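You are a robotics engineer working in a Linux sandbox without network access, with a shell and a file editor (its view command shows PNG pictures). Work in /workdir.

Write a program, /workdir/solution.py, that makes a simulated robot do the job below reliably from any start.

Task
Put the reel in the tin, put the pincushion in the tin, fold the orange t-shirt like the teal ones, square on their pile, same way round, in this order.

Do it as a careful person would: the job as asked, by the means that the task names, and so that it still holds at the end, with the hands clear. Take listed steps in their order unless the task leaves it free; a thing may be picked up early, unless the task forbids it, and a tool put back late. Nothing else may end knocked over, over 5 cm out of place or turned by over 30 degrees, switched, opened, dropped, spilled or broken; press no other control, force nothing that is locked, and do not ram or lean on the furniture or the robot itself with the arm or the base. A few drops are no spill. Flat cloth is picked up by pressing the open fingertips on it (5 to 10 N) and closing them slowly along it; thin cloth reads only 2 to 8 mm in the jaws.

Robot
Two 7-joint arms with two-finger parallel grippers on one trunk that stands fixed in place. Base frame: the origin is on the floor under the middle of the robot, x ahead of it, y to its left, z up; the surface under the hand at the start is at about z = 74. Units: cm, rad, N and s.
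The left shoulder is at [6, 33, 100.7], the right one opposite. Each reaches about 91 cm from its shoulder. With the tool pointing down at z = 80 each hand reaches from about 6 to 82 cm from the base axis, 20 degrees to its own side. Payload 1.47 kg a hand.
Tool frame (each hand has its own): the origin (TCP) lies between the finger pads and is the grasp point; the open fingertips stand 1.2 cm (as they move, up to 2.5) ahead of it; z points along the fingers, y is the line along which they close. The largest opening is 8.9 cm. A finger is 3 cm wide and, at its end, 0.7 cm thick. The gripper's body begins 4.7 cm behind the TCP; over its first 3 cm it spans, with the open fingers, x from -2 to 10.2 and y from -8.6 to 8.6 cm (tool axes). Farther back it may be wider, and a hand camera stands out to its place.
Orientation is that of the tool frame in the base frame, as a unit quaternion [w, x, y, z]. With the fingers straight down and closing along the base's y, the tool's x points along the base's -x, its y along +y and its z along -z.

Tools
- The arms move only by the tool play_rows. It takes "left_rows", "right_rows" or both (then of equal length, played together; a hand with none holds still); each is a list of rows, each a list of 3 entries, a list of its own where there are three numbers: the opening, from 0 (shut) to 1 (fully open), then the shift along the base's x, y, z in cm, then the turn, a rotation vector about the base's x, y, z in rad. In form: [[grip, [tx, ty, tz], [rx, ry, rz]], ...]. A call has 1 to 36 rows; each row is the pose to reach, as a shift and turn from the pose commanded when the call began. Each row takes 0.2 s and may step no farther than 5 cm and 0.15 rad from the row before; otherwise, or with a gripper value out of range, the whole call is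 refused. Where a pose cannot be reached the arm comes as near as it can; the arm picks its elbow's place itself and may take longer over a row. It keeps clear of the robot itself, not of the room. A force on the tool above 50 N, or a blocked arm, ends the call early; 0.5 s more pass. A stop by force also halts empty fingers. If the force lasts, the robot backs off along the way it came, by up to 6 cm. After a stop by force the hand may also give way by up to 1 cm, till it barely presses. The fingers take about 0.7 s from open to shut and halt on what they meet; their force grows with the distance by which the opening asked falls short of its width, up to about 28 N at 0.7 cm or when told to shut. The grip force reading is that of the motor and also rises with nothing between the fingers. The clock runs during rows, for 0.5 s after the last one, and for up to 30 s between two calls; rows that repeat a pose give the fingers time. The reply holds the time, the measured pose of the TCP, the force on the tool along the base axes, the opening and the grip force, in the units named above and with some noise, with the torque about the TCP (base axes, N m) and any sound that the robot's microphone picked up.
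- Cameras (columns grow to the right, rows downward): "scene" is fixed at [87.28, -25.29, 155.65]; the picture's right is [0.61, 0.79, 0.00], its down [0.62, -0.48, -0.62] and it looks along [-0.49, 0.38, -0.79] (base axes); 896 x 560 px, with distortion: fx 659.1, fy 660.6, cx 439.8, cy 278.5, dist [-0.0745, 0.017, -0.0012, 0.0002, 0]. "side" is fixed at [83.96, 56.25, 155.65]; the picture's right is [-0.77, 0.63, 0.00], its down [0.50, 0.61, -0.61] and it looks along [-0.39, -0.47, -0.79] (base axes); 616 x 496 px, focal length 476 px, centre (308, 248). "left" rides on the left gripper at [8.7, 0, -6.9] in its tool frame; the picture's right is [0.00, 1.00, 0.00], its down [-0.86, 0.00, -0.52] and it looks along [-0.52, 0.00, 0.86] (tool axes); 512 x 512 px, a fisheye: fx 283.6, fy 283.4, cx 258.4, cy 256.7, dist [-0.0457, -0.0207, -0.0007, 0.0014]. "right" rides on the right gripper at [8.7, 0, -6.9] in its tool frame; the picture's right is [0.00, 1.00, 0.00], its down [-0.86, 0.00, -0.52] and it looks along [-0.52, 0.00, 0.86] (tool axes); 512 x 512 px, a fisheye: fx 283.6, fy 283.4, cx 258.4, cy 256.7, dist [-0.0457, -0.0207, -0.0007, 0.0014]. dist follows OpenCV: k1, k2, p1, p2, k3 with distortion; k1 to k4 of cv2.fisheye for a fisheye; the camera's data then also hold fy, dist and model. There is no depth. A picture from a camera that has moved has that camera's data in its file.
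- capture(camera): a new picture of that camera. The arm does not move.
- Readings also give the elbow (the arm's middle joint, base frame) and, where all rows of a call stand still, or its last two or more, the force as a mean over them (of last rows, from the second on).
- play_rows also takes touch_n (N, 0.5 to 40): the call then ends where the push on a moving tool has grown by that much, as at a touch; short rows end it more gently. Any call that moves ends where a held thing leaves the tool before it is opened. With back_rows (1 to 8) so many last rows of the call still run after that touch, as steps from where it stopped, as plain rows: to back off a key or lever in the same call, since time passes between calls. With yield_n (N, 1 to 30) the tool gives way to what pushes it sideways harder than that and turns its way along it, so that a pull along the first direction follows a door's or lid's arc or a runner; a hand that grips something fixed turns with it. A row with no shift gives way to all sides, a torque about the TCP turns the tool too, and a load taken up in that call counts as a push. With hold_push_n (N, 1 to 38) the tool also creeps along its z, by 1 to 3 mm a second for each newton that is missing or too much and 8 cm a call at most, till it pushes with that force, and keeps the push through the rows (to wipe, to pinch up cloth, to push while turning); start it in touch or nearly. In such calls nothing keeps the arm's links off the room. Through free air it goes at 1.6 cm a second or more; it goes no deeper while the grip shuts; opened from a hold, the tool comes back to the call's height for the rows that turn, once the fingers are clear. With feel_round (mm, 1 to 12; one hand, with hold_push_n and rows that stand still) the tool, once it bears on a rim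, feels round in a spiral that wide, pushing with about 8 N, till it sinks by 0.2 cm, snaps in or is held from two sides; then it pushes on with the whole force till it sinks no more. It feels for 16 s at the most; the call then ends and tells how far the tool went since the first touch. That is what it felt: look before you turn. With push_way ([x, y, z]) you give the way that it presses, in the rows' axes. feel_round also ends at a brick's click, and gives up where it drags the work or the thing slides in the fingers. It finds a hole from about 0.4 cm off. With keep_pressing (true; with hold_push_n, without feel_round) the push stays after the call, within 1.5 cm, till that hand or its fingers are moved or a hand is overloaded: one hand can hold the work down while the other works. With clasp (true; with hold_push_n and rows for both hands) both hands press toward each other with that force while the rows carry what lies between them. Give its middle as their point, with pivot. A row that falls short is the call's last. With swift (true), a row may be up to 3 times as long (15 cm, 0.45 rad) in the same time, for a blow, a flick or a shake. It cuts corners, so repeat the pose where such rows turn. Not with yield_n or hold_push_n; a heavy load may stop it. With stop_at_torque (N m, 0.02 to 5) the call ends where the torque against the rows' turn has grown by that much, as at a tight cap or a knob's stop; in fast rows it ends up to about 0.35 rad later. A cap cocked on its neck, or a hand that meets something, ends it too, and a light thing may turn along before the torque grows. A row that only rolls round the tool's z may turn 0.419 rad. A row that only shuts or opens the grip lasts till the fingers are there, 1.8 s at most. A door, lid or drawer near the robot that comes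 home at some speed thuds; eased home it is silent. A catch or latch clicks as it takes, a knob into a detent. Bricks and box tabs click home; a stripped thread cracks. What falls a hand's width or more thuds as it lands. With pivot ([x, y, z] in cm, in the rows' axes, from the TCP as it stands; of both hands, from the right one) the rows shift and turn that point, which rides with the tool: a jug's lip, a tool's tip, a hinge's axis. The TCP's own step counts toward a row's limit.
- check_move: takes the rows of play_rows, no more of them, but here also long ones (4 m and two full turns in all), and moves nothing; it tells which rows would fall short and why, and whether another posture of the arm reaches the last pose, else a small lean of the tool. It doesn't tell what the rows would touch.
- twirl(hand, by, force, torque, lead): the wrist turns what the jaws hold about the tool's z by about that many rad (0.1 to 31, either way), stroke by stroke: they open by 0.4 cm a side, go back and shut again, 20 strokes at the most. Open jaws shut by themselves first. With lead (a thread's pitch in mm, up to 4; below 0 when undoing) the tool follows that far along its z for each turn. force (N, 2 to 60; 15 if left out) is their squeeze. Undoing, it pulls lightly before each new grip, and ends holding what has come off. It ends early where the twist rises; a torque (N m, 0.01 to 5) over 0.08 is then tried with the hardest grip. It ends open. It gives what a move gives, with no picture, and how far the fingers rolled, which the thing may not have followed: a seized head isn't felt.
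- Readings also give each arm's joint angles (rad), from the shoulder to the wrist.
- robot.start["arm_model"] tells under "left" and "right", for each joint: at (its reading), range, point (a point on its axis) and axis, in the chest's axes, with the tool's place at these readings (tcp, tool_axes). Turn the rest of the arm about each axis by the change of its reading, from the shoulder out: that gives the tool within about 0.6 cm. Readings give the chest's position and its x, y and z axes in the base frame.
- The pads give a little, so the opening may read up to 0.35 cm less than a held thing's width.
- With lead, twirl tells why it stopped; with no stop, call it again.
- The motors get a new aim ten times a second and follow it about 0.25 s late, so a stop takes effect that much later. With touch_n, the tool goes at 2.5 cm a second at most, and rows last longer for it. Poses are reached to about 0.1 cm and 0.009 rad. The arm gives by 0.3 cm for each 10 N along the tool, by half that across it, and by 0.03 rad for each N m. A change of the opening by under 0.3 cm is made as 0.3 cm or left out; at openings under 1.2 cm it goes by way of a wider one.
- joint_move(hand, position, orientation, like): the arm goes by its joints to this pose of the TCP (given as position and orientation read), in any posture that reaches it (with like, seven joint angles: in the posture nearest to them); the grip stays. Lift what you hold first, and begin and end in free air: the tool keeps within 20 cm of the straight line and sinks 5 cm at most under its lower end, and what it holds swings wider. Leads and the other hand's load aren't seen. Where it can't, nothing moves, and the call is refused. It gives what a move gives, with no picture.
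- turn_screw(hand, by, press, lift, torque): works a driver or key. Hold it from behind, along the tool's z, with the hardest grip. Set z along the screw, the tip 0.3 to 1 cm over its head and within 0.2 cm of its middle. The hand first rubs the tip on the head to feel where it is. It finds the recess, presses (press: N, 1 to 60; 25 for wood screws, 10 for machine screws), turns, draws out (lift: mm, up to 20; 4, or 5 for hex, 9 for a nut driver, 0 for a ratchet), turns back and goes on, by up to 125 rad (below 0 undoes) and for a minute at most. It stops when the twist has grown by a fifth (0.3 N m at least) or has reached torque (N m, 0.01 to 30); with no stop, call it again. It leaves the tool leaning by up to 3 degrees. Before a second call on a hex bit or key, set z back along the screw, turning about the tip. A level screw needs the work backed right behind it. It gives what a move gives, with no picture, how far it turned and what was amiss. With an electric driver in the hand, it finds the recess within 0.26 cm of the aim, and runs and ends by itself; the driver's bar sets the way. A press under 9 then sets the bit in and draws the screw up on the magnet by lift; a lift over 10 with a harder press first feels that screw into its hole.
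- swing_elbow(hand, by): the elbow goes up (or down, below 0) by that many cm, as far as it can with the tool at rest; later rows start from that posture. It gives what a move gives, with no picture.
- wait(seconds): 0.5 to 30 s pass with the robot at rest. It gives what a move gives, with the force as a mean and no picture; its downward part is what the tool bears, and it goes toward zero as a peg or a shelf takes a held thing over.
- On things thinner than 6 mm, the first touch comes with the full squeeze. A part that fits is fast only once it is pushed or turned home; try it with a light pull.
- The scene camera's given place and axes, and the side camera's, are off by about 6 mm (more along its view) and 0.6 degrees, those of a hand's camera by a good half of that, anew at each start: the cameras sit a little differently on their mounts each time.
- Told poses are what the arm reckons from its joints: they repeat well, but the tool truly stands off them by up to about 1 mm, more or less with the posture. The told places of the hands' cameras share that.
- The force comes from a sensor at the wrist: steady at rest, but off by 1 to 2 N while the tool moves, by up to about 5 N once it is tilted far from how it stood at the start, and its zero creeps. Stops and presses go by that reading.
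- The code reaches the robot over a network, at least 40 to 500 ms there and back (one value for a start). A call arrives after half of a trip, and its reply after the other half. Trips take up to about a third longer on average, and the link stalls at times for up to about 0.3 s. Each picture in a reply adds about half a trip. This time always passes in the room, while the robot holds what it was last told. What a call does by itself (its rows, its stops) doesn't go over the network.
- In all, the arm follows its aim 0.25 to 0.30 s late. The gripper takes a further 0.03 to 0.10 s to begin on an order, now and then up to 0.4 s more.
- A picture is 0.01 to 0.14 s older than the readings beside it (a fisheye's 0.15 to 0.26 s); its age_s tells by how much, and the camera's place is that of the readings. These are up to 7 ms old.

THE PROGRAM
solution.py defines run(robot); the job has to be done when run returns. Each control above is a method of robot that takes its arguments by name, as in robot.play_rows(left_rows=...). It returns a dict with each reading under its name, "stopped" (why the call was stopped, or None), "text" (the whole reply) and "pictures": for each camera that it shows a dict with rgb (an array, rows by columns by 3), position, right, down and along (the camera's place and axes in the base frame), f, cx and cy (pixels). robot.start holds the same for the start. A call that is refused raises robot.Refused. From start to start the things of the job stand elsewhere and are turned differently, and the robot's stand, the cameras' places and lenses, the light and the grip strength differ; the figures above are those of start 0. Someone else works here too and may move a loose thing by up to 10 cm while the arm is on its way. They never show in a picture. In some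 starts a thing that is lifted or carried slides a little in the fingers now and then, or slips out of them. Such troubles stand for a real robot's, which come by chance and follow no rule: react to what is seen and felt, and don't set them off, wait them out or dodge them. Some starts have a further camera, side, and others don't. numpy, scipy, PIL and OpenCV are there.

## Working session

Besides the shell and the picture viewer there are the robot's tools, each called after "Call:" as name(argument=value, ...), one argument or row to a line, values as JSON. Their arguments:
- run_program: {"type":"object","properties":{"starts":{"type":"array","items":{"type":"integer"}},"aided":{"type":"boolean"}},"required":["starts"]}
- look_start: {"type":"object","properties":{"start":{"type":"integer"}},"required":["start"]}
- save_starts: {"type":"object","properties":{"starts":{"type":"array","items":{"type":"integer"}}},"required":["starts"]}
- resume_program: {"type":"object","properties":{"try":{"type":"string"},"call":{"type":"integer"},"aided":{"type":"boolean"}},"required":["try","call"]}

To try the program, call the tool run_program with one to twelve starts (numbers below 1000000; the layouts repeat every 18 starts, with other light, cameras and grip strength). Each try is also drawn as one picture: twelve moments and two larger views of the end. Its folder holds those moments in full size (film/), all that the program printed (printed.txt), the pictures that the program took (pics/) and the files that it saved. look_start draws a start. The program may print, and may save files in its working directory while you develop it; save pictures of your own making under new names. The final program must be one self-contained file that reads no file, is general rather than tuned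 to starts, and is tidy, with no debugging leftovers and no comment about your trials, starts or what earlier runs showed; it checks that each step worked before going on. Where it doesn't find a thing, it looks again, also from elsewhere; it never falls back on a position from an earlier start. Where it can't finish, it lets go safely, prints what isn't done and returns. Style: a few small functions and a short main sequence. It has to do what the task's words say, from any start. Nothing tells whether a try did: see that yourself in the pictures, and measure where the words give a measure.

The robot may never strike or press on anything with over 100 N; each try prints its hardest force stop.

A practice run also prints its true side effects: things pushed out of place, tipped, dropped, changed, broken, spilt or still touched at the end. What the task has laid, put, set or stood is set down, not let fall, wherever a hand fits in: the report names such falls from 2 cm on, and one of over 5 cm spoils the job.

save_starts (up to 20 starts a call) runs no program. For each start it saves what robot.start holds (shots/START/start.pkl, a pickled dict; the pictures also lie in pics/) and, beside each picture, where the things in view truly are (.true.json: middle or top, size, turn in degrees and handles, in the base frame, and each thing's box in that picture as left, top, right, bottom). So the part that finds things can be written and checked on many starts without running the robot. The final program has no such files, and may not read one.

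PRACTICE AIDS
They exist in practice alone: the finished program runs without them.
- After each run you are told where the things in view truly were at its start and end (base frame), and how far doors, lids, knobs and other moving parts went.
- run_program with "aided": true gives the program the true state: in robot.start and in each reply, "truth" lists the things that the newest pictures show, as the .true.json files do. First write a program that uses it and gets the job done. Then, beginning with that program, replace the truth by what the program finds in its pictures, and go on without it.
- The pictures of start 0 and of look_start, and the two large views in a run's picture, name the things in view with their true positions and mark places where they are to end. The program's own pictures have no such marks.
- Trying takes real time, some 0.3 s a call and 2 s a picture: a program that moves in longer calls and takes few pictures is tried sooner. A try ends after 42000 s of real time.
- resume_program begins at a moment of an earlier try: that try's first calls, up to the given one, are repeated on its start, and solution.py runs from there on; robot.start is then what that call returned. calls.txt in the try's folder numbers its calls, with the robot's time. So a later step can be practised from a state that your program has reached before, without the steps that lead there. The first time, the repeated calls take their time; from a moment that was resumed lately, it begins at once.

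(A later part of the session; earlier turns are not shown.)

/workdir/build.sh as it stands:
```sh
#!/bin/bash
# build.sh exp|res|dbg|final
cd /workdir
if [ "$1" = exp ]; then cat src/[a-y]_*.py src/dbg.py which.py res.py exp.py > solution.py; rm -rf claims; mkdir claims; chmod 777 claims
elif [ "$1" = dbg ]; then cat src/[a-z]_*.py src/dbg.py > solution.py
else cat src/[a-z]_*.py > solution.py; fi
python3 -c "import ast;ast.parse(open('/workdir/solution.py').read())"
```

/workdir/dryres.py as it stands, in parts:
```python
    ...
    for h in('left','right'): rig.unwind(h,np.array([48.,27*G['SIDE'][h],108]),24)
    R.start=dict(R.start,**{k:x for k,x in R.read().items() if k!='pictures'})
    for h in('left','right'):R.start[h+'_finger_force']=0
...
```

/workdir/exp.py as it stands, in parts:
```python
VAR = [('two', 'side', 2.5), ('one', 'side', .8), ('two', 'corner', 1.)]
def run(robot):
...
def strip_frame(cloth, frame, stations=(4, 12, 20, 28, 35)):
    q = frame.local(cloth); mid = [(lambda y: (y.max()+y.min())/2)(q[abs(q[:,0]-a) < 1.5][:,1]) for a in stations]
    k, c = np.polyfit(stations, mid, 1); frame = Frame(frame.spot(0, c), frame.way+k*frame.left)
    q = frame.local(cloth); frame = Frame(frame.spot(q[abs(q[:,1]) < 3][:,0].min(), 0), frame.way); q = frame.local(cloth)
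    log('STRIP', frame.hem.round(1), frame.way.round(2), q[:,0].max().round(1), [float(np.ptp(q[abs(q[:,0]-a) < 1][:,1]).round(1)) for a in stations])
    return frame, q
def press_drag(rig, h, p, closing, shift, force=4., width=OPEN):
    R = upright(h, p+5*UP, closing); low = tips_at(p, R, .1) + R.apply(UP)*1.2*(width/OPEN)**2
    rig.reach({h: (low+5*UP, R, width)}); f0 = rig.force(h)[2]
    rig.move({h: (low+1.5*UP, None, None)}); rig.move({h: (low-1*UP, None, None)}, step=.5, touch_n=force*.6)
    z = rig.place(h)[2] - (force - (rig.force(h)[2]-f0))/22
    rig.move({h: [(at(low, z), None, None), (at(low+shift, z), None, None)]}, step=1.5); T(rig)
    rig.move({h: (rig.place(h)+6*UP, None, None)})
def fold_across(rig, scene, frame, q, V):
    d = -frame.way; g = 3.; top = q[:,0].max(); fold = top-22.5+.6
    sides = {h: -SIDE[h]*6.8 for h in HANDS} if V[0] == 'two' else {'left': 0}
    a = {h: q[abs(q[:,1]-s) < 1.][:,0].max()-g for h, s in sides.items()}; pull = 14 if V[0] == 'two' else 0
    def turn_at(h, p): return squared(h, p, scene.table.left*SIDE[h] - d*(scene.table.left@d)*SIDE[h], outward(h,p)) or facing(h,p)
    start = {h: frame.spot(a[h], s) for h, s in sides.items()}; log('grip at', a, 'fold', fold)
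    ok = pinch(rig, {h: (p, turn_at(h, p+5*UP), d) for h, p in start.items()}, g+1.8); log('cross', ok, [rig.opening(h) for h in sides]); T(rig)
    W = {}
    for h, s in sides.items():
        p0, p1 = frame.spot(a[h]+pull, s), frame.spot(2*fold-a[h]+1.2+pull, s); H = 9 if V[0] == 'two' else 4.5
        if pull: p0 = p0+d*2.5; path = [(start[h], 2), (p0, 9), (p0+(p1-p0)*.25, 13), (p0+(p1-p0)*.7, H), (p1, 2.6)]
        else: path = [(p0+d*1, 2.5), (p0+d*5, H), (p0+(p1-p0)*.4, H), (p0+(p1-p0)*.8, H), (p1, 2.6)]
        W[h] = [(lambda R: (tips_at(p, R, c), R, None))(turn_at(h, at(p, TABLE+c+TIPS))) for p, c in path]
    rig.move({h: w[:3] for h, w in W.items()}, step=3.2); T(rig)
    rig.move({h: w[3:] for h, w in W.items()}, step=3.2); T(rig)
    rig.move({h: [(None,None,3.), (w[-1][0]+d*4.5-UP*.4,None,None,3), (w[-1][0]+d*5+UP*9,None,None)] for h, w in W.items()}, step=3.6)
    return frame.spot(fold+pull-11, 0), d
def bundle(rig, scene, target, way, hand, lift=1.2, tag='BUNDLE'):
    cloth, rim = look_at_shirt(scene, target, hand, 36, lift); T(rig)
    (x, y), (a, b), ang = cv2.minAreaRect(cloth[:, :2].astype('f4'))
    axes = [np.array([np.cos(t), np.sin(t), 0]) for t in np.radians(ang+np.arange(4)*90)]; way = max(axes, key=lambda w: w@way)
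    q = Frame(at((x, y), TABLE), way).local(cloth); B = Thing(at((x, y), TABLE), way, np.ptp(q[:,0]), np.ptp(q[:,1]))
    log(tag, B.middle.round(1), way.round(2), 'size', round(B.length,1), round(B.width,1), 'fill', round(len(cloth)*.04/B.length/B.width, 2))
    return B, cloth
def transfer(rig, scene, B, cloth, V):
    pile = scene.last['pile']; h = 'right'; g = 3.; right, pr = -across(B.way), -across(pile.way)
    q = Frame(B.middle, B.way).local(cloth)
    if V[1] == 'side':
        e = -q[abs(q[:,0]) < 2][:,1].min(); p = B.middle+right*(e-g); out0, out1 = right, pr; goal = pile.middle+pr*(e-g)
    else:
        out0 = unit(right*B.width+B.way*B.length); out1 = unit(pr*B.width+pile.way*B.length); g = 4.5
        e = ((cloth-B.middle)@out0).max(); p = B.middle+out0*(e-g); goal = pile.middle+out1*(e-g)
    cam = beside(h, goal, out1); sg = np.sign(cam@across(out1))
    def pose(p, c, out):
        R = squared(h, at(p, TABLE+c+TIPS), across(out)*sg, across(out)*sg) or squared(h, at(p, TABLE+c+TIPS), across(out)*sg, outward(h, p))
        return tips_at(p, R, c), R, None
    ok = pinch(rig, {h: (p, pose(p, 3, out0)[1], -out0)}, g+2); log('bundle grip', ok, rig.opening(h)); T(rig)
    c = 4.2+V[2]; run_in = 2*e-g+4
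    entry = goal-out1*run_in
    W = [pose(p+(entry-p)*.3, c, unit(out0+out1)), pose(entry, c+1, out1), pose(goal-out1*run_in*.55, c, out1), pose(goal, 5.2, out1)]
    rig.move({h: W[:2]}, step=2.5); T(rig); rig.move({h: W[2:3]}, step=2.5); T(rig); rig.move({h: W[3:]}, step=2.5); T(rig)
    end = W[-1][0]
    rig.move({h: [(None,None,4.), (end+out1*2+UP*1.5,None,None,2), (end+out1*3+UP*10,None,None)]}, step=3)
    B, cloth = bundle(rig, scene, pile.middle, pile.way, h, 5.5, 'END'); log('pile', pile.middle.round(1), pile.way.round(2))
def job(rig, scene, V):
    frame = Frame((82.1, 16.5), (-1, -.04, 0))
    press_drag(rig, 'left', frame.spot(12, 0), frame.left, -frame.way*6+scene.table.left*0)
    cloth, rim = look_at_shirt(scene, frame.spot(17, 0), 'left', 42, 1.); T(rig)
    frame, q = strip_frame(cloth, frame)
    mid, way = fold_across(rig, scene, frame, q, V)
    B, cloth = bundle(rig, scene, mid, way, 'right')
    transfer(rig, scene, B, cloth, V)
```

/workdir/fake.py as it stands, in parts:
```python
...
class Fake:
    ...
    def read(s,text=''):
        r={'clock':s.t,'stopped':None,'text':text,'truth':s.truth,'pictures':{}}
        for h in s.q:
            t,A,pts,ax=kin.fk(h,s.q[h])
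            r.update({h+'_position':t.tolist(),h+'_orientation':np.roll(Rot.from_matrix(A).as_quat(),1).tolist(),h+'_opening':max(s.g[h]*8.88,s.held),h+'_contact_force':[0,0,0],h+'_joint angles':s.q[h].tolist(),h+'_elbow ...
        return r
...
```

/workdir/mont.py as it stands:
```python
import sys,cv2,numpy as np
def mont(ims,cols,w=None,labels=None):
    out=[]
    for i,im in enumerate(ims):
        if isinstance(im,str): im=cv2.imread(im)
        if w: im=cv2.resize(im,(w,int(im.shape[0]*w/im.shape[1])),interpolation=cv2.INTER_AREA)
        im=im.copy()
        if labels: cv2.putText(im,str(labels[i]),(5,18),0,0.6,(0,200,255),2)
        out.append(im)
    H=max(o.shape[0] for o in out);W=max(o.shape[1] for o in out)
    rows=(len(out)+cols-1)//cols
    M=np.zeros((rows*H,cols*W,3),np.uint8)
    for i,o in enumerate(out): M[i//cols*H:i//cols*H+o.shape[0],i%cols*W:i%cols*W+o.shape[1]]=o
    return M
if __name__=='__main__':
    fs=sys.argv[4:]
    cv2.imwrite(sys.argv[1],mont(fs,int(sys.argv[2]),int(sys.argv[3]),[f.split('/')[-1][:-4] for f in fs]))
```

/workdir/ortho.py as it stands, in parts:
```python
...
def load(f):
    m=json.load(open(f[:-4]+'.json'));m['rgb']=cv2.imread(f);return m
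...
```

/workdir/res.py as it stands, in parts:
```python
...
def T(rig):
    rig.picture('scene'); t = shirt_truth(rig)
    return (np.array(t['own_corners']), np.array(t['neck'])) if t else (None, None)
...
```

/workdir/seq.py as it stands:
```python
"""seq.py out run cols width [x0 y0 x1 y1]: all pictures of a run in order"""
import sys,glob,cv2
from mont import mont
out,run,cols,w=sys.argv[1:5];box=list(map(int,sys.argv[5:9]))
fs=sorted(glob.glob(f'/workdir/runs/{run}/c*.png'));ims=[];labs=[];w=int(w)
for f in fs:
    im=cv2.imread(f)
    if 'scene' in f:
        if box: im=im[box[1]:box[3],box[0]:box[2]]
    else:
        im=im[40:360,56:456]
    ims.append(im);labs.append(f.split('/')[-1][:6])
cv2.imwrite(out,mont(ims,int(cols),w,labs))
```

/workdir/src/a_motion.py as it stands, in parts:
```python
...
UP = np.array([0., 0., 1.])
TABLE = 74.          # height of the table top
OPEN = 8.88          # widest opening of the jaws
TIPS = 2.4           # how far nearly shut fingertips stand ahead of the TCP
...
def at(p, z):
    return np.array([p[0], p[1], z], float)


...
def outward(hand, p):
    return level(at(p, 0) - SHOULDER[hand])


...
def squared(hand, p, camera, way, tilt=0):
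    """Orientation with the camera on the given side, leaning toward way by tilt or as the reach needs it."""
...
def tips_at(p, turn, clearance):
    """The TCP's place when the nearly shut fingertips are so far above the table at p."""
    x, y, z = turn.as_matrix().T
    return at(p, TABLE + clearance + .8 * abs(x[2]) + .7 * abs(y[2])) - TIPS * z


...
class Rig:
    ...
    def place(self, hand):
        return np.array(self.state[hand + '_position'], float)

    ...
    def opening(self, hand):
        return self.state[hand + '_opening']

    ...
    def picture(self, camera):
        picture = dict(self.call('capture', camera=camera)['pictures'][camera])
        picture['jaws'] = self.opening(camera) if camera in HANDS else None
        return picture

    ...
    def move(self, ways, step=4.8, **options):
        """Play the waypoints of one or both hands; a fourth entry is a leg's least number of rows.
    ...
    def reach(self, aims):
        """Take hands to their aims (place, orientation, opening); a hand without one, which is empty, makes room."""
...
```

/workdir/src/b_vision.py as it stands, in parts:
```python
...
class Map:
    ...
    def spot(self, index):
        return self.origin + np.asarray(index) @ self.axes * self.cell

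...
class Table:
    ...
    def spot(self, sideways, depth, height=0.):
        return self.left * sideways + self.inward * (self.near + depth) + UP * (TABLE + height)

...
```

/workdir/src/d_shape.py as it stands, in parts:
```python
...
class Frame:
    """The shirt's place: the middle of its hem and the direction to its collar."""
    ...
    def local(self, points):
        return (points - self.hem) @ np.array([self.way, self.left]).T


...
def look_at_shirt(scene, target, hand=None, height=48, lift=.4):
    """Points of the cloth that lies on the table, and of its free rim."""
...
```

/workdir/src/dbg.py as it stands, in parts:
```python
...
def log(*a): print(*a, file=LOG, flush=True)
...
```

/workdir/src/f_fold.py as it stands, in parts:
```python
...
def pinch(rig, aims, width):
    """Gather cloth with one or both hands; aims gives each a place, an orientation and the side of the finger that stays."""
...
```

View /workdir/view/a.png

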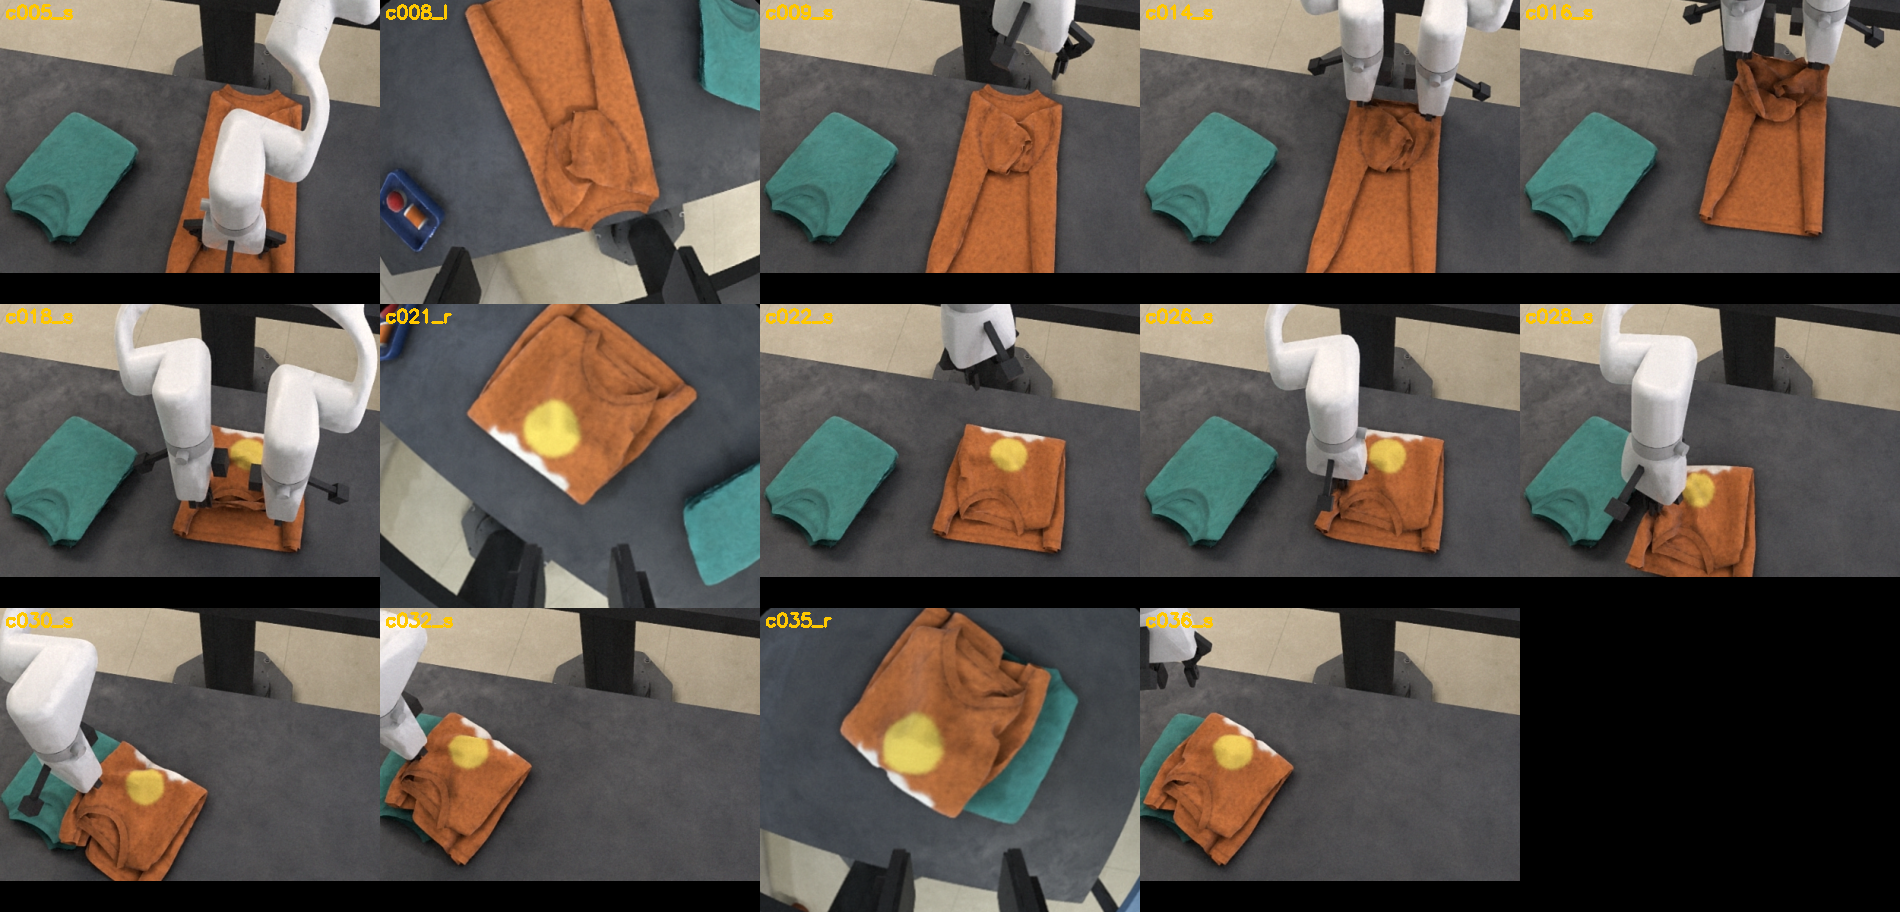

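View /workdir/view/b.png

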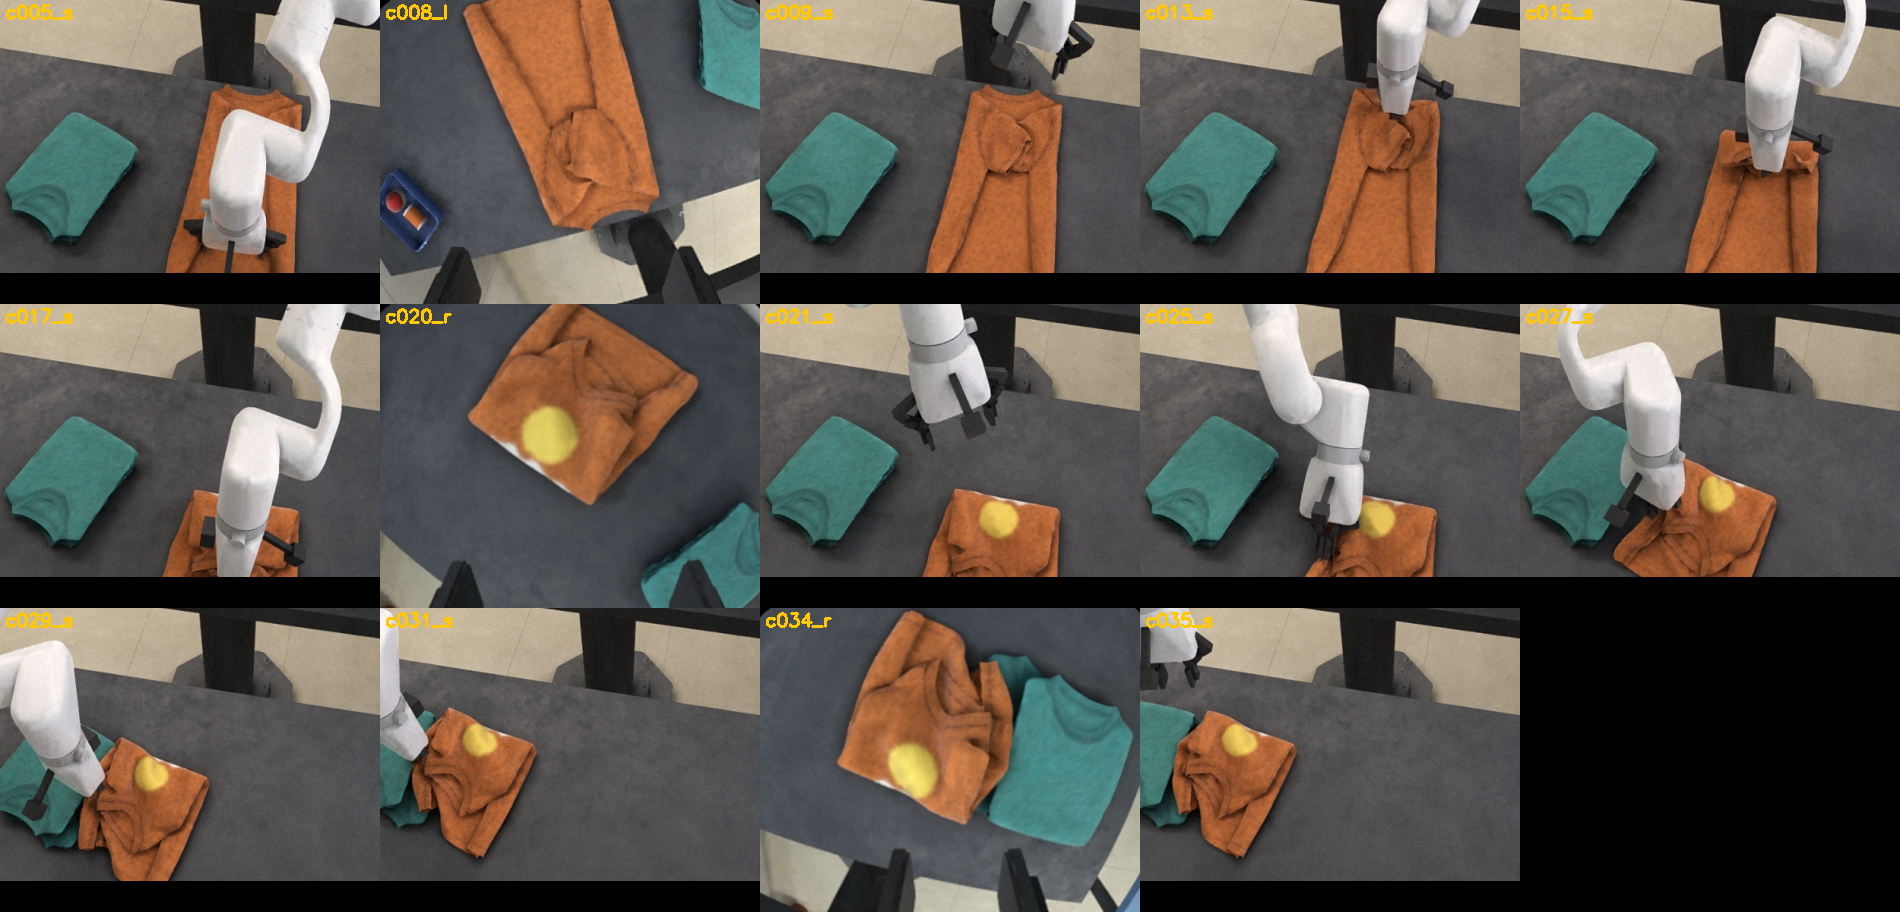

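```bash
cd /workdir
python3 - <<'E'
s=open('/workdir/exp.py').read()
s=s.replace("VAR = [('two', 'side', 2.5), ('one', 'side', .8), ('two', 'corner', 1.)]","VAR = [('two', 'high', 0), ('two', 'both', 0)]")
s=s.replace("fold = top-22.5+.6","fold = top-23.6")
a=s.index("def transfer(");b=s.index("def job(")
s=s[:a]+'''def pile_truth(rig): log('teal', [(np.round(t['centre'][:2],1).tolist(), t.get('turn', t.get('yaw'))) for t in rig.state['truth'] if 'teal' in t['name']])
def transfer(rig, scene, B, cloth, V):
    pile = scene.last['pile']; g = 2.6; F = Frame(B.middle, B.way); P = Frame(pile.middle, pile.way); q = F.local(cloth)
    a0 = q[:,0].min(); mid = q[abs(q[:,0]-a0-8) < 4][:,1]; y0, y1 = mid.min(), mid.max(); w = y1-y0; Lb = w-g
    stations = {'right': 11.} if V[1] == 'high' else {'left': 2.8, 'right': 18.}
    def pose(h, p, c, frame):
        cam = frame.way*(1 if h == 'right' else -1); z = at(p, TABLE+c+TIPS)
        R = squared(h, z, cam, frame.way) or squared(h, z, cam, outward(h, p))
        return tips_at(p, R, c), R, None
    p = {h: F.spot(a0+a, y0+g) for h, a in stations.items()}
    ok = pinch(rig, {h: (p[h], pose(h, p[h], 3, F)[1], F.left) for h in p}, g+2.6); log('bundle grip', ok, [rig.opening(h) for h in p], w); T(rig)
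    def over(h, u, c): return pose(h, P.spot(stations[h]-11.3, w/2-u), c, P)
    if V[1] == 'high': legs = [[(-3, 12), (5, 14)], [(Lb-4, 12.5)], [(Lb, 5.4)]]
    else: legs = [[(-6, 14), (2, 22)], [(Lb*.55, 15)], [(Lb, 5.4)]]
    for leg in legs:
        rig.move({h: [over(h, *x) for x in leg] for h in p}, step=2.8); T(rig); pile_truth(rig)
    end = {h: over(h, Lb, 5.4)[0] for h in p}
    rig.move({h: [(None,None,3.), (end[h]-P.left*4.5+UP*.5,None,None,3), (end[h]-P.left*5+UP*10,None,None)] for h in p}, step=3.6)
    B, cloth = bundle(rig, scene, pile.middle, pile.way, 'right', 5.5, 'END'); log('pile', pile.middle.round(1), pile.way.round(2)); pile_truth(rig)
    if V[1] == 'both':
        h = 'right'; c = P.spot(0, -9.5); R = squared(h, c+6*UP, P.left, outward(h, c)); lo = lambda s: tips_at(c+P.left*s, R, .3)+R.apply(UP)*1.2
        rig.reach({h: (lo(-5)+8*UP, R, OPEN)}); rig.move({h: [(lo(-5), None, None), (lo(10), None, None)]}, step=2); T(rig); pile_truth(rig)
        rig.move({h: [(lo(7), None, None), (lo(7)+12*UP, None, None)]})
        c = P.spot(-11.5, 11.5); R = squared(h, c+6*UP, -P.way if 0 else P.way, outward(h, c)); lo = lambda s: tips_at(c+P.way*s, R, .3)+R.apply(UP)*1.2
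        rig.reach({h: (lo(-6)+10*UP, R, OPEN)}); rig.move({h: [(lo(-6), None, None), (lo(3), None, None)]}, step=2); T(rig); pile_truth(rig)
        rig.move({h: [(lo(0), None, None), (lo(0)+12*UP, None, None)]}); T(rig)
'''+s[b:]
s=s.replace("""    cloth, rim = look_at_shirt(scene, frame.spot(17, 0), 'left', 42, 1.); T(rig)
    frame, q = strip_frame(cloth, frame)""","""    frame = Frame((87.2, 16.8), (-1, -.03, 0)); q = np.array([(42.8, -6.8), (43.8, 6.8)])""")
s=s.replace("rig.picture('scene')","rig.picture('scene')").replace("step=1.5); T(rig)\n    rig.move({h: (rig.place(h)+6*UP","step=1.5)\n    rig.move({h: (rig.place(h)+6*UP")
open('/workdir/exp.py','w').write(s)
import json,glob
print(json.load(open(glob.glob('/workdir/shots/7/pics/*scene.true.json')[0]))['things'][-1])
E
sed -i "s/R.start=dict(R.start,/R.truth=[];R.start=dict(R.start,/" dryres.py; ./build.sh exp; python3 dryres.py 7 "[((64,16),(1,0),22,20),((69,-16),(.94,-.34),22,20)]" 0 1 2>&1 | grep -v "^teal" | head -60
```

```text
{'name': 'folded teal t-shirt', 'centre': [69.6, -16.9, 75.0], 'size': [18.9, 22.9, 2.1], 'yaw': -113.0, 'tilt': 0, 'foot_top_z': [73.8, 76.2], 'box': [134, 406, 311, 522]}
0 ('two', 'high', 0) 06:56:56
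06:56:58
variant 0 ('two', 'high', 0) 1798613816.8222337
grip at {'left': np.float64(39.8), 'right': np.float64(40.8)} fold 20.199999999999996
#6 play_ 27 ['pinch:890', 'fold_across:993'] t=18.8 r=0 L[44.8 ['!! arms 3']
#7 play_ 3 ['pinch:892', 'fold_across:993'] t=19.9 r=0 L[44.8, ['!! arms 3']
#8 play_ 4 ['pinch:897', 'fold_across:993'] t=21.2 r=0 L[47.2, ['!! arms 3']
cross True [0.3, 0.3]
#10 play_ 10 ['fold_across:1000', 'job:1041'] t=23.7 r=0 L[44. ['!! arms 2']
#12 play_ 10 ['fold_across:1001', 'job:1041'] t=26.2 r=0 L[71. ['!! arms 3']
BUNDLE [64.1 16.1 74. ] [ 1. -0.  0.] size 22.2 20.0 fill 1.01
bundle grip True [0.3] 19.999999999979998
END [ 69.1 -15.9  74. ] [ 0.94 -0.34  0.  ] size 19.5 17.8 fill 0.99
pile [ 69.1 -16.2  77.1] [ 0.94 -0.34  0.  ]
t 47
1 ('two', 'both', 0) 06:56:58
06:56:59
variant 1 ('two', 'both', 0) 1798613818.0974433
grip at {'left': np.float64(39.8), 'right': np.float64(40.8)} fold 20.199999999999996
#6 play_ 27 ['pinch:890', 'fold_across:993'] t=18.8 r=0 L[44.8 ['!! arms 3']
#7 play_ 3 ['pinch:892', 'fold_across:993'] t=19.9 r=0 L[44.8, ['!! arms 3']
#8 play_ 4 ['pinch:897', 'fold_across:993'] t=21.2 r=0 L[47.2, ['!! arms 3']
cross True [0.3, 0.3]
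#10 play_ 10 ['fold_across:1000', 'job:1041'] t=23.7 r=0 L[44. ['!! arms 2']
#12 play_ 10 ['fold_across:1001', 'job:1041'] t=26.2 r=0 L[71. ['!! arms 3']
BUNDLE [64.1 16.1 74. ] [ 1. -0.  0.] size 22.2 20.0 fill 1.01
#18 play_ 28 ['pinch:890', 'transfer:1021'] t=40.5 r=0 L[55.8, ['!! arms -7']
#19 play_ 3 ['pinch:892', 'transfer:1021'] t=41.6 r=0 L[55.8,6 ['!! arms -6']
#20 play_ 4 ['pinch:897', 'transfer:1021'] t=42.9 r=0 L[55.8,8 ['!! arms -6']
bundle grip True [0.3, 0.3] 19.999999999979998
#22 play_ 13 ['transfer:1026', 'job:1043'] t=46.0 r=0 L[63.5,- ['!! left q3 0.4 q4 1.81 q5 0.3 q6 0.7 q7 2.9', '!! arms -11']
#24 play_ 4 ['transfer:1026', 'job:1043'] t=47.3 r=0 L[60.9,-1 ['!! left q3 0.4 q4 0.98 q5 0.3 q6 1.2 q7 2.7', '!! arms -4']
#26 play_ 5 ['transfer:1026', 'job:1043'] t=48.8 r=0 L[58.1,-2 ['!! arms -1']
#28 play_ 7 ['transfer:1028', 'job:1043'] t=50.7 r=0 L[56.3,-2 ['!! arms -0']
#29 play_ 36 ['look_at_shirt:687', 'look:16'] t=58.4 r=1 L[37. ['!! arms 2']
END [ 69.1 -15.9  74. ] [ 0.94 -0.34  0.  ] size 19.5 17.8 fill 0.99
pile [ 69.1 -16.2  77.1] [ 0.94 -0.34  0.  ]
t 73
```

```bash
cd /workdir && ls
```

```text
build.sh
cam.py
claims
dry.py
dryres.py
exp.py
fake.py
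kin.py
lay.py
layouts.pkl
layouts.py
lib0.py
lib1.py
log.txt
mont.py
old
ortho.py
pics
res.py
runs
seq.py
shots
solution.py
src
stage.py
start0
t.py
t2.py
tv.py
view
which.py
```

```bash
cd /workdir && cat exp.py && cat res.py && cat build.sh && cat which.py
```

```text
VAR = [('two', 'high', 0), ('two', 'both', 0)]
def run(robot):
    rig = Rig(robot); k = claim(); V = VAR[k % len(VAR)]; log('variant', k, V, time.time()); print(k, V, time.strftime('%X'))
    scene = known_scene(rig, 7); scene.last['tin'].middle = np.array([56.4, 51.4, 75.7])
    try: job(rig, scene, V)
    except Failed as e: print(e)
    print(time.strftime('%X'))
def strip_frame(cloth, frame, stations=(4, 12, 20, 28, 35)):
    q = frame.local(cloth); mid = [(lambda y: (y.max()+y.min())/2)(q[abs(q[:,0]-a) < 1.5][:,1]) for a in stations]
    k, c = np.polyfit(stations, mid, 1); frame = Frame(frame.spot(0, c), frame.way+k*frame.left)
    q = frame.local(cloth); frame = Frame(frame.spot(q[abs(q[:,1]) < 3][:,0].min(), 0), frame.way); q = frame.local(cloth)
    log('STRIP', frame.hem.round(1), frame.way.round(2), q[:,0].max().round(1), [float(np.ptp(q[abs(q[:,0]-a) < 1][:,1]).round(1)) for a in stations])
    return frame, q
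def press_drag(rig, h, p, closing, shift, force=4., width=OPEN):
    R = upright(h, p+5*UP, closing); low = tips_at(p, R, .1) + R.apply(UP)*1.2*(width/OPEN)**2
    rig.reach({h: (low+5*UP, R, width)}); f0 = rig.force(h)[2]
    rig.move({h: (low+1.5*UP, None, None)}); rig.move({h: (low-1*UP, None, None)}, step=.5, touch_n=force*.6)
    z = rig.place(h)[2] - (force - (rig.force(h)[2]-f0))/22
    rig.move({h: [(at(low, z), None, None), (at(low+shift, z), None, None)]}, step=1.5)
    rig.move({h: (rig.place(h)+6*UP, None, None)})
def fold_across(rig, scene, frame, q, V):
    d = -frame.way; g = 3.; top = q[:,0].max(); fold = top-23.6
    sides = {h: -SIDE[h]*6.8 for h in HANDS} if V[0] == 'two' else {'left': 0}
    a = {h: q[abs(q[:,1]-s) < 1.][:,0].max()-g for h, s in sides.items()}; pull = 14 if V[0] == 'two' else 0
    def turn_at(h, p): return squared(h, p, scene.table.left*SIDE[h] - d*(scene.table.left@d)*SIDE[h], outward(h,p)) or facing(h,p)
    start = {h: frame.spot(a[h], s) for h, s in sides.items()}; log('grip at', a, 'fold', fold)
    ok = pinch(rig, {h: (p, turn_at(h, p+5*UP), d) for h, p in start.items()}, g+1.8); log('cross', ok, [rig.opening(h) for h in sides]); T(rig)
    W = {}
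    for h, s in sides.items():
        p0, p1 = frame.spot(a[h]+pull, s), frame.spot(2*fold-a[h]+1.2+pull, s); H = 9 if V[0] == 'two' else 4.5
        if pull: p0 = p0+d*2.5; path = [(start[h], 2), (p0, 9), (p0+(p1-p0)*.25, 13), (p0+(p1-p0)*.7, H), (p1, 2.6)]
        else: path = [(p0+d*1, 2.5), (p0+d*5, H), (p0+(p1-p0)*.4, H), (p0+(p1-p0)*.8, H), (p1, 2.6)]
        W[h] = [(lambda R: (tips_at(p, R, c), R, None))(turn_at(h, at(p, TABLE+c+TIPS))) for p, c in path]
    rig.move({h: w[:3] for h, w in W.items()}, step=3.2); T(rig)
    rig.move({h: w[3:] for h, w in W.items()}, step=3.2); T(rig)
    rig.move({h: [(None,None,3.), (w[-1][0]+d*4.5-UP*.4,None,None,3), (w[-1][0]+d*5+UP*9,None,None)] for h, w in W.items()}, step=3.6)
    return frame.spot(fold+pull-11, 0), d
def bundle(rig, scene, target, way, hand, lift=1.2, tag='BUNDLE'):
    cloth, rim = look_at_shirt(scene, target, hand, 36, lift); T(rig)
    (x, y), (a, b), ang = cv2.minAreaRect(cloth[:, :2].astype('f4'))
    axes = [np.array([np.cos(t), np.sin(t), 0]) for t in np.radians(ang+np.arange(4)*90)]; way = max(axes, key=lambda w: w@way)
    q = Frame(at((x, y), TABLE), way).local(cloth); B = Thing(at((x, y), TABLE), way, np.ptp(q[:,0]), np.ptp(q[:,1]))
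    log(tag, B.middle.round(1), way.round(2), 'size', round(B.length,1), round(B.width,1), 'fill', round(len(cloth)*.04/B.length/B.width, 2))
    return B, cloth
def pile_truth(rig): log('teal', [(np.round(t['centre'][:2],1).tolist(), t.get('turn', t.get('yaw'))) for t in rig.state['truth'] if 'teal' in t['name']])
def transfer(rig, scene, B, cloth, V):
    pile = scene.last['pile']; g = 2.6; F = Frame(B.middle, B.way); P = Frame(pile.middle, pile.way); q = F.local(cloth)
    a0 = q[:,0].min(); mid = q[abs(q[:,0]-a0-8) < 4][:,1]; y0, y1 = mid.min(), mid.max(); w = y1-y0; Lb = w-g
    stations = {'right': 11.} if V[1] == 'high' else {'left': 2.8, 'right': 18.}
    def pose(h, p, c, frame):
        cam = frame.way*(1 if h == 'right' else -1); z = at(p, TABLE+c+TIPS)
        R = squared(h, z, cam, frame.way) or squared(h, z, cam, outward(h, p))
        return tips_at(p, R, c), R, None
    p = {h: F.spot(a0+a, y0+g) for h, a in stations.items()}
    ok = pinch(rig, {h: (p[h], pose(h, p[h], 3, F)[1], F.left) for h in p}, g+2.6); log('bundle grip', ok, [rig.opening(h) for h in p], w); T(rig)
    def over(h, u, c): return pose(h, P.spot(stations[h]-11.3, w/2-u), c, P)
    if V[1] == 'high': legs = [[(-3, 12), (5, 14)], [(Lb-4, 12.5)], [(Lb, 5.4)]]
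    else: legs = [[(-6, 14), (2, 22)], [(Lb*.55, 15)], [(Lb, 5.4)]]
    for leg in legs:
        rig.move({h: [over(h, *x) for x in leg] for h in p}, step=2.8); T(rig); pile_truth(rig)
    end = {h: over(h, Lb, 5.4)[0] for h in p}
    rig.move({h: [(None,None,3.), (end[h]-P.left*4.5+UP*.5,None,None,3), (end[h]-P.left*5+UP*10,None,None)] for h in p}, step=3.6)
    B, cloth = bundle(rig, scene, pile.middle, pile.way, 'right', 5.5, 'END'); log('pile', pile.middle.round(1), pile.way.round(2)); pile_truth(rig)
    if V[1] == 'both':
        h = 'right'; c = P.spot(0, -9.5); R = squared(h, c+6*UP, P.left, outward(h, c)); lo = lambda s: tips_at(c+P.left*s, R, .3)+R.apply(UP)*1.2
        rig.reach({h: (lo(-5)+8*UP, R, OPEN)}); rig.move({h: [(lo(-5), None, None), (lo(10), None, None)]}, step=2); T(rig); pile_truth(rig)
        rig.move({h: [(lo(7), None, None), (lo(7)+12*UP, None, None)]})
        c = P.spot(-11.5, 11.5); R = squared(h, c+6*UP, -P.way if 0 else P.way, outward(h, c)); lo = lambda s: tips_at(c+P.way*s, R, .3)+R.apply(UP)*1.2
        rig.reach({h: (lo(-6)+10*UP, R, OPEN)}); rig.move({h: [(lo(-6), None, None), (lo(3), None, None)]}, step=2); T(rig); pile_truth(rig)
        rig.move({h: [(lo(0), None, None), (lo(0)+12*UP, None, None)]}); T(rig)
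def job(rig, scene, V):
    frame = Frame((82.1, 16.5), (-1, -.04, 0))
    press_drag(rig, 'left', frame.spot(12, 0), frame.left, -frame.way*6+scene.table.left*0)
    frame = Frame((87.2, 16.8), (-1, -.03, 0)); q = np.array([(42.8, -6.8), (43.8, 6.8)])
    mid, way = fold_across(rig, scene, frame, q, V)
    B, cloth = bundle(rig, scene, mid, way, 'right')
    transfer(rig, scene, B, cloth, V)

# ---- resume harness
import os
def T(rig):
    rig.picture('scene'); t = shirt_truth(rig)
    return (np.array(t['own_corners']), np.array(t['neck'])) if t else (None, None)
def claim():
    if os.environ.get('VAR'): return int(os.environ['VAR'])
    for k in range(99):
        try: os.mkdir(f'/workdir/claims/{k}'); return k
        except FileExistsError: pass
def known_scene(rig, layout):
    o = pickle.load(open('/workdir/layouts.pkl','rb'))[layout]
    scene = Scene.__new__(Scene); scene.rig = rig; scene.picture = None
    tb = scene.table = Table.__new__(Table); tb.inward = o['inward']; tb.near = o['near']; tb.left = across(tb.inward)
    scene.last = {n: Thing(*o[n]) for n in ('tin','pile')}; scene.last['shirt'] = None
    return scene
#!/bin/bash
# build.sh exp|res|dbg|final
cd /workdir
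if [ "$1" = exp ]; then cat src/[a-y]_*.py src/dbg.py which.py res.py exp.py > solution.py; rm -rf claims; mkdir claims; chmod 777 claims
elif [ "$1" = dbg ]; then cat src/[a-z]_*.py src/dbg.py > solution.py
else cat src/[a-z]_*.py > solution.py; fi
python3 -c "import ast;ast.parse(open('/workdir/solution.py').read())"
WHICH={(39.74, 23.71, 108.97): 0, (37.83, 26.69, 106.56): 1, (46.1, -4.05, 97.48): 2, (38.13, 52.19, 110.51): 3, (46.26, -1.21, 103.63): 4, (37.47, 27.2, 110.48): 5, (41.91, 19.74, 101.53): 6, (49.62, 30.4, 101.66): 7, (41.04, 49.24, 108.72): 8, (43.5, 15.67, 105.31): 9, (48.36, 41.55, 102.19): 10, (45.52, -8.29, 99.76): 11, (40.27, 22.82, 105.77): 12, (38.64, 42.9, 105.39): 13, (41.6, 48.78, 105.79): 14, (38.33, 25.85, 105.91): 15, (44.21, 13.63, 106.52): 16, (44.2, 29.98, 104.23): 17}
def which(robot): return min(WHICH.items(), key=lambda kv: np.linalg.norm(np.array(kv[0])-robot.start["left_position"]))[1]
```

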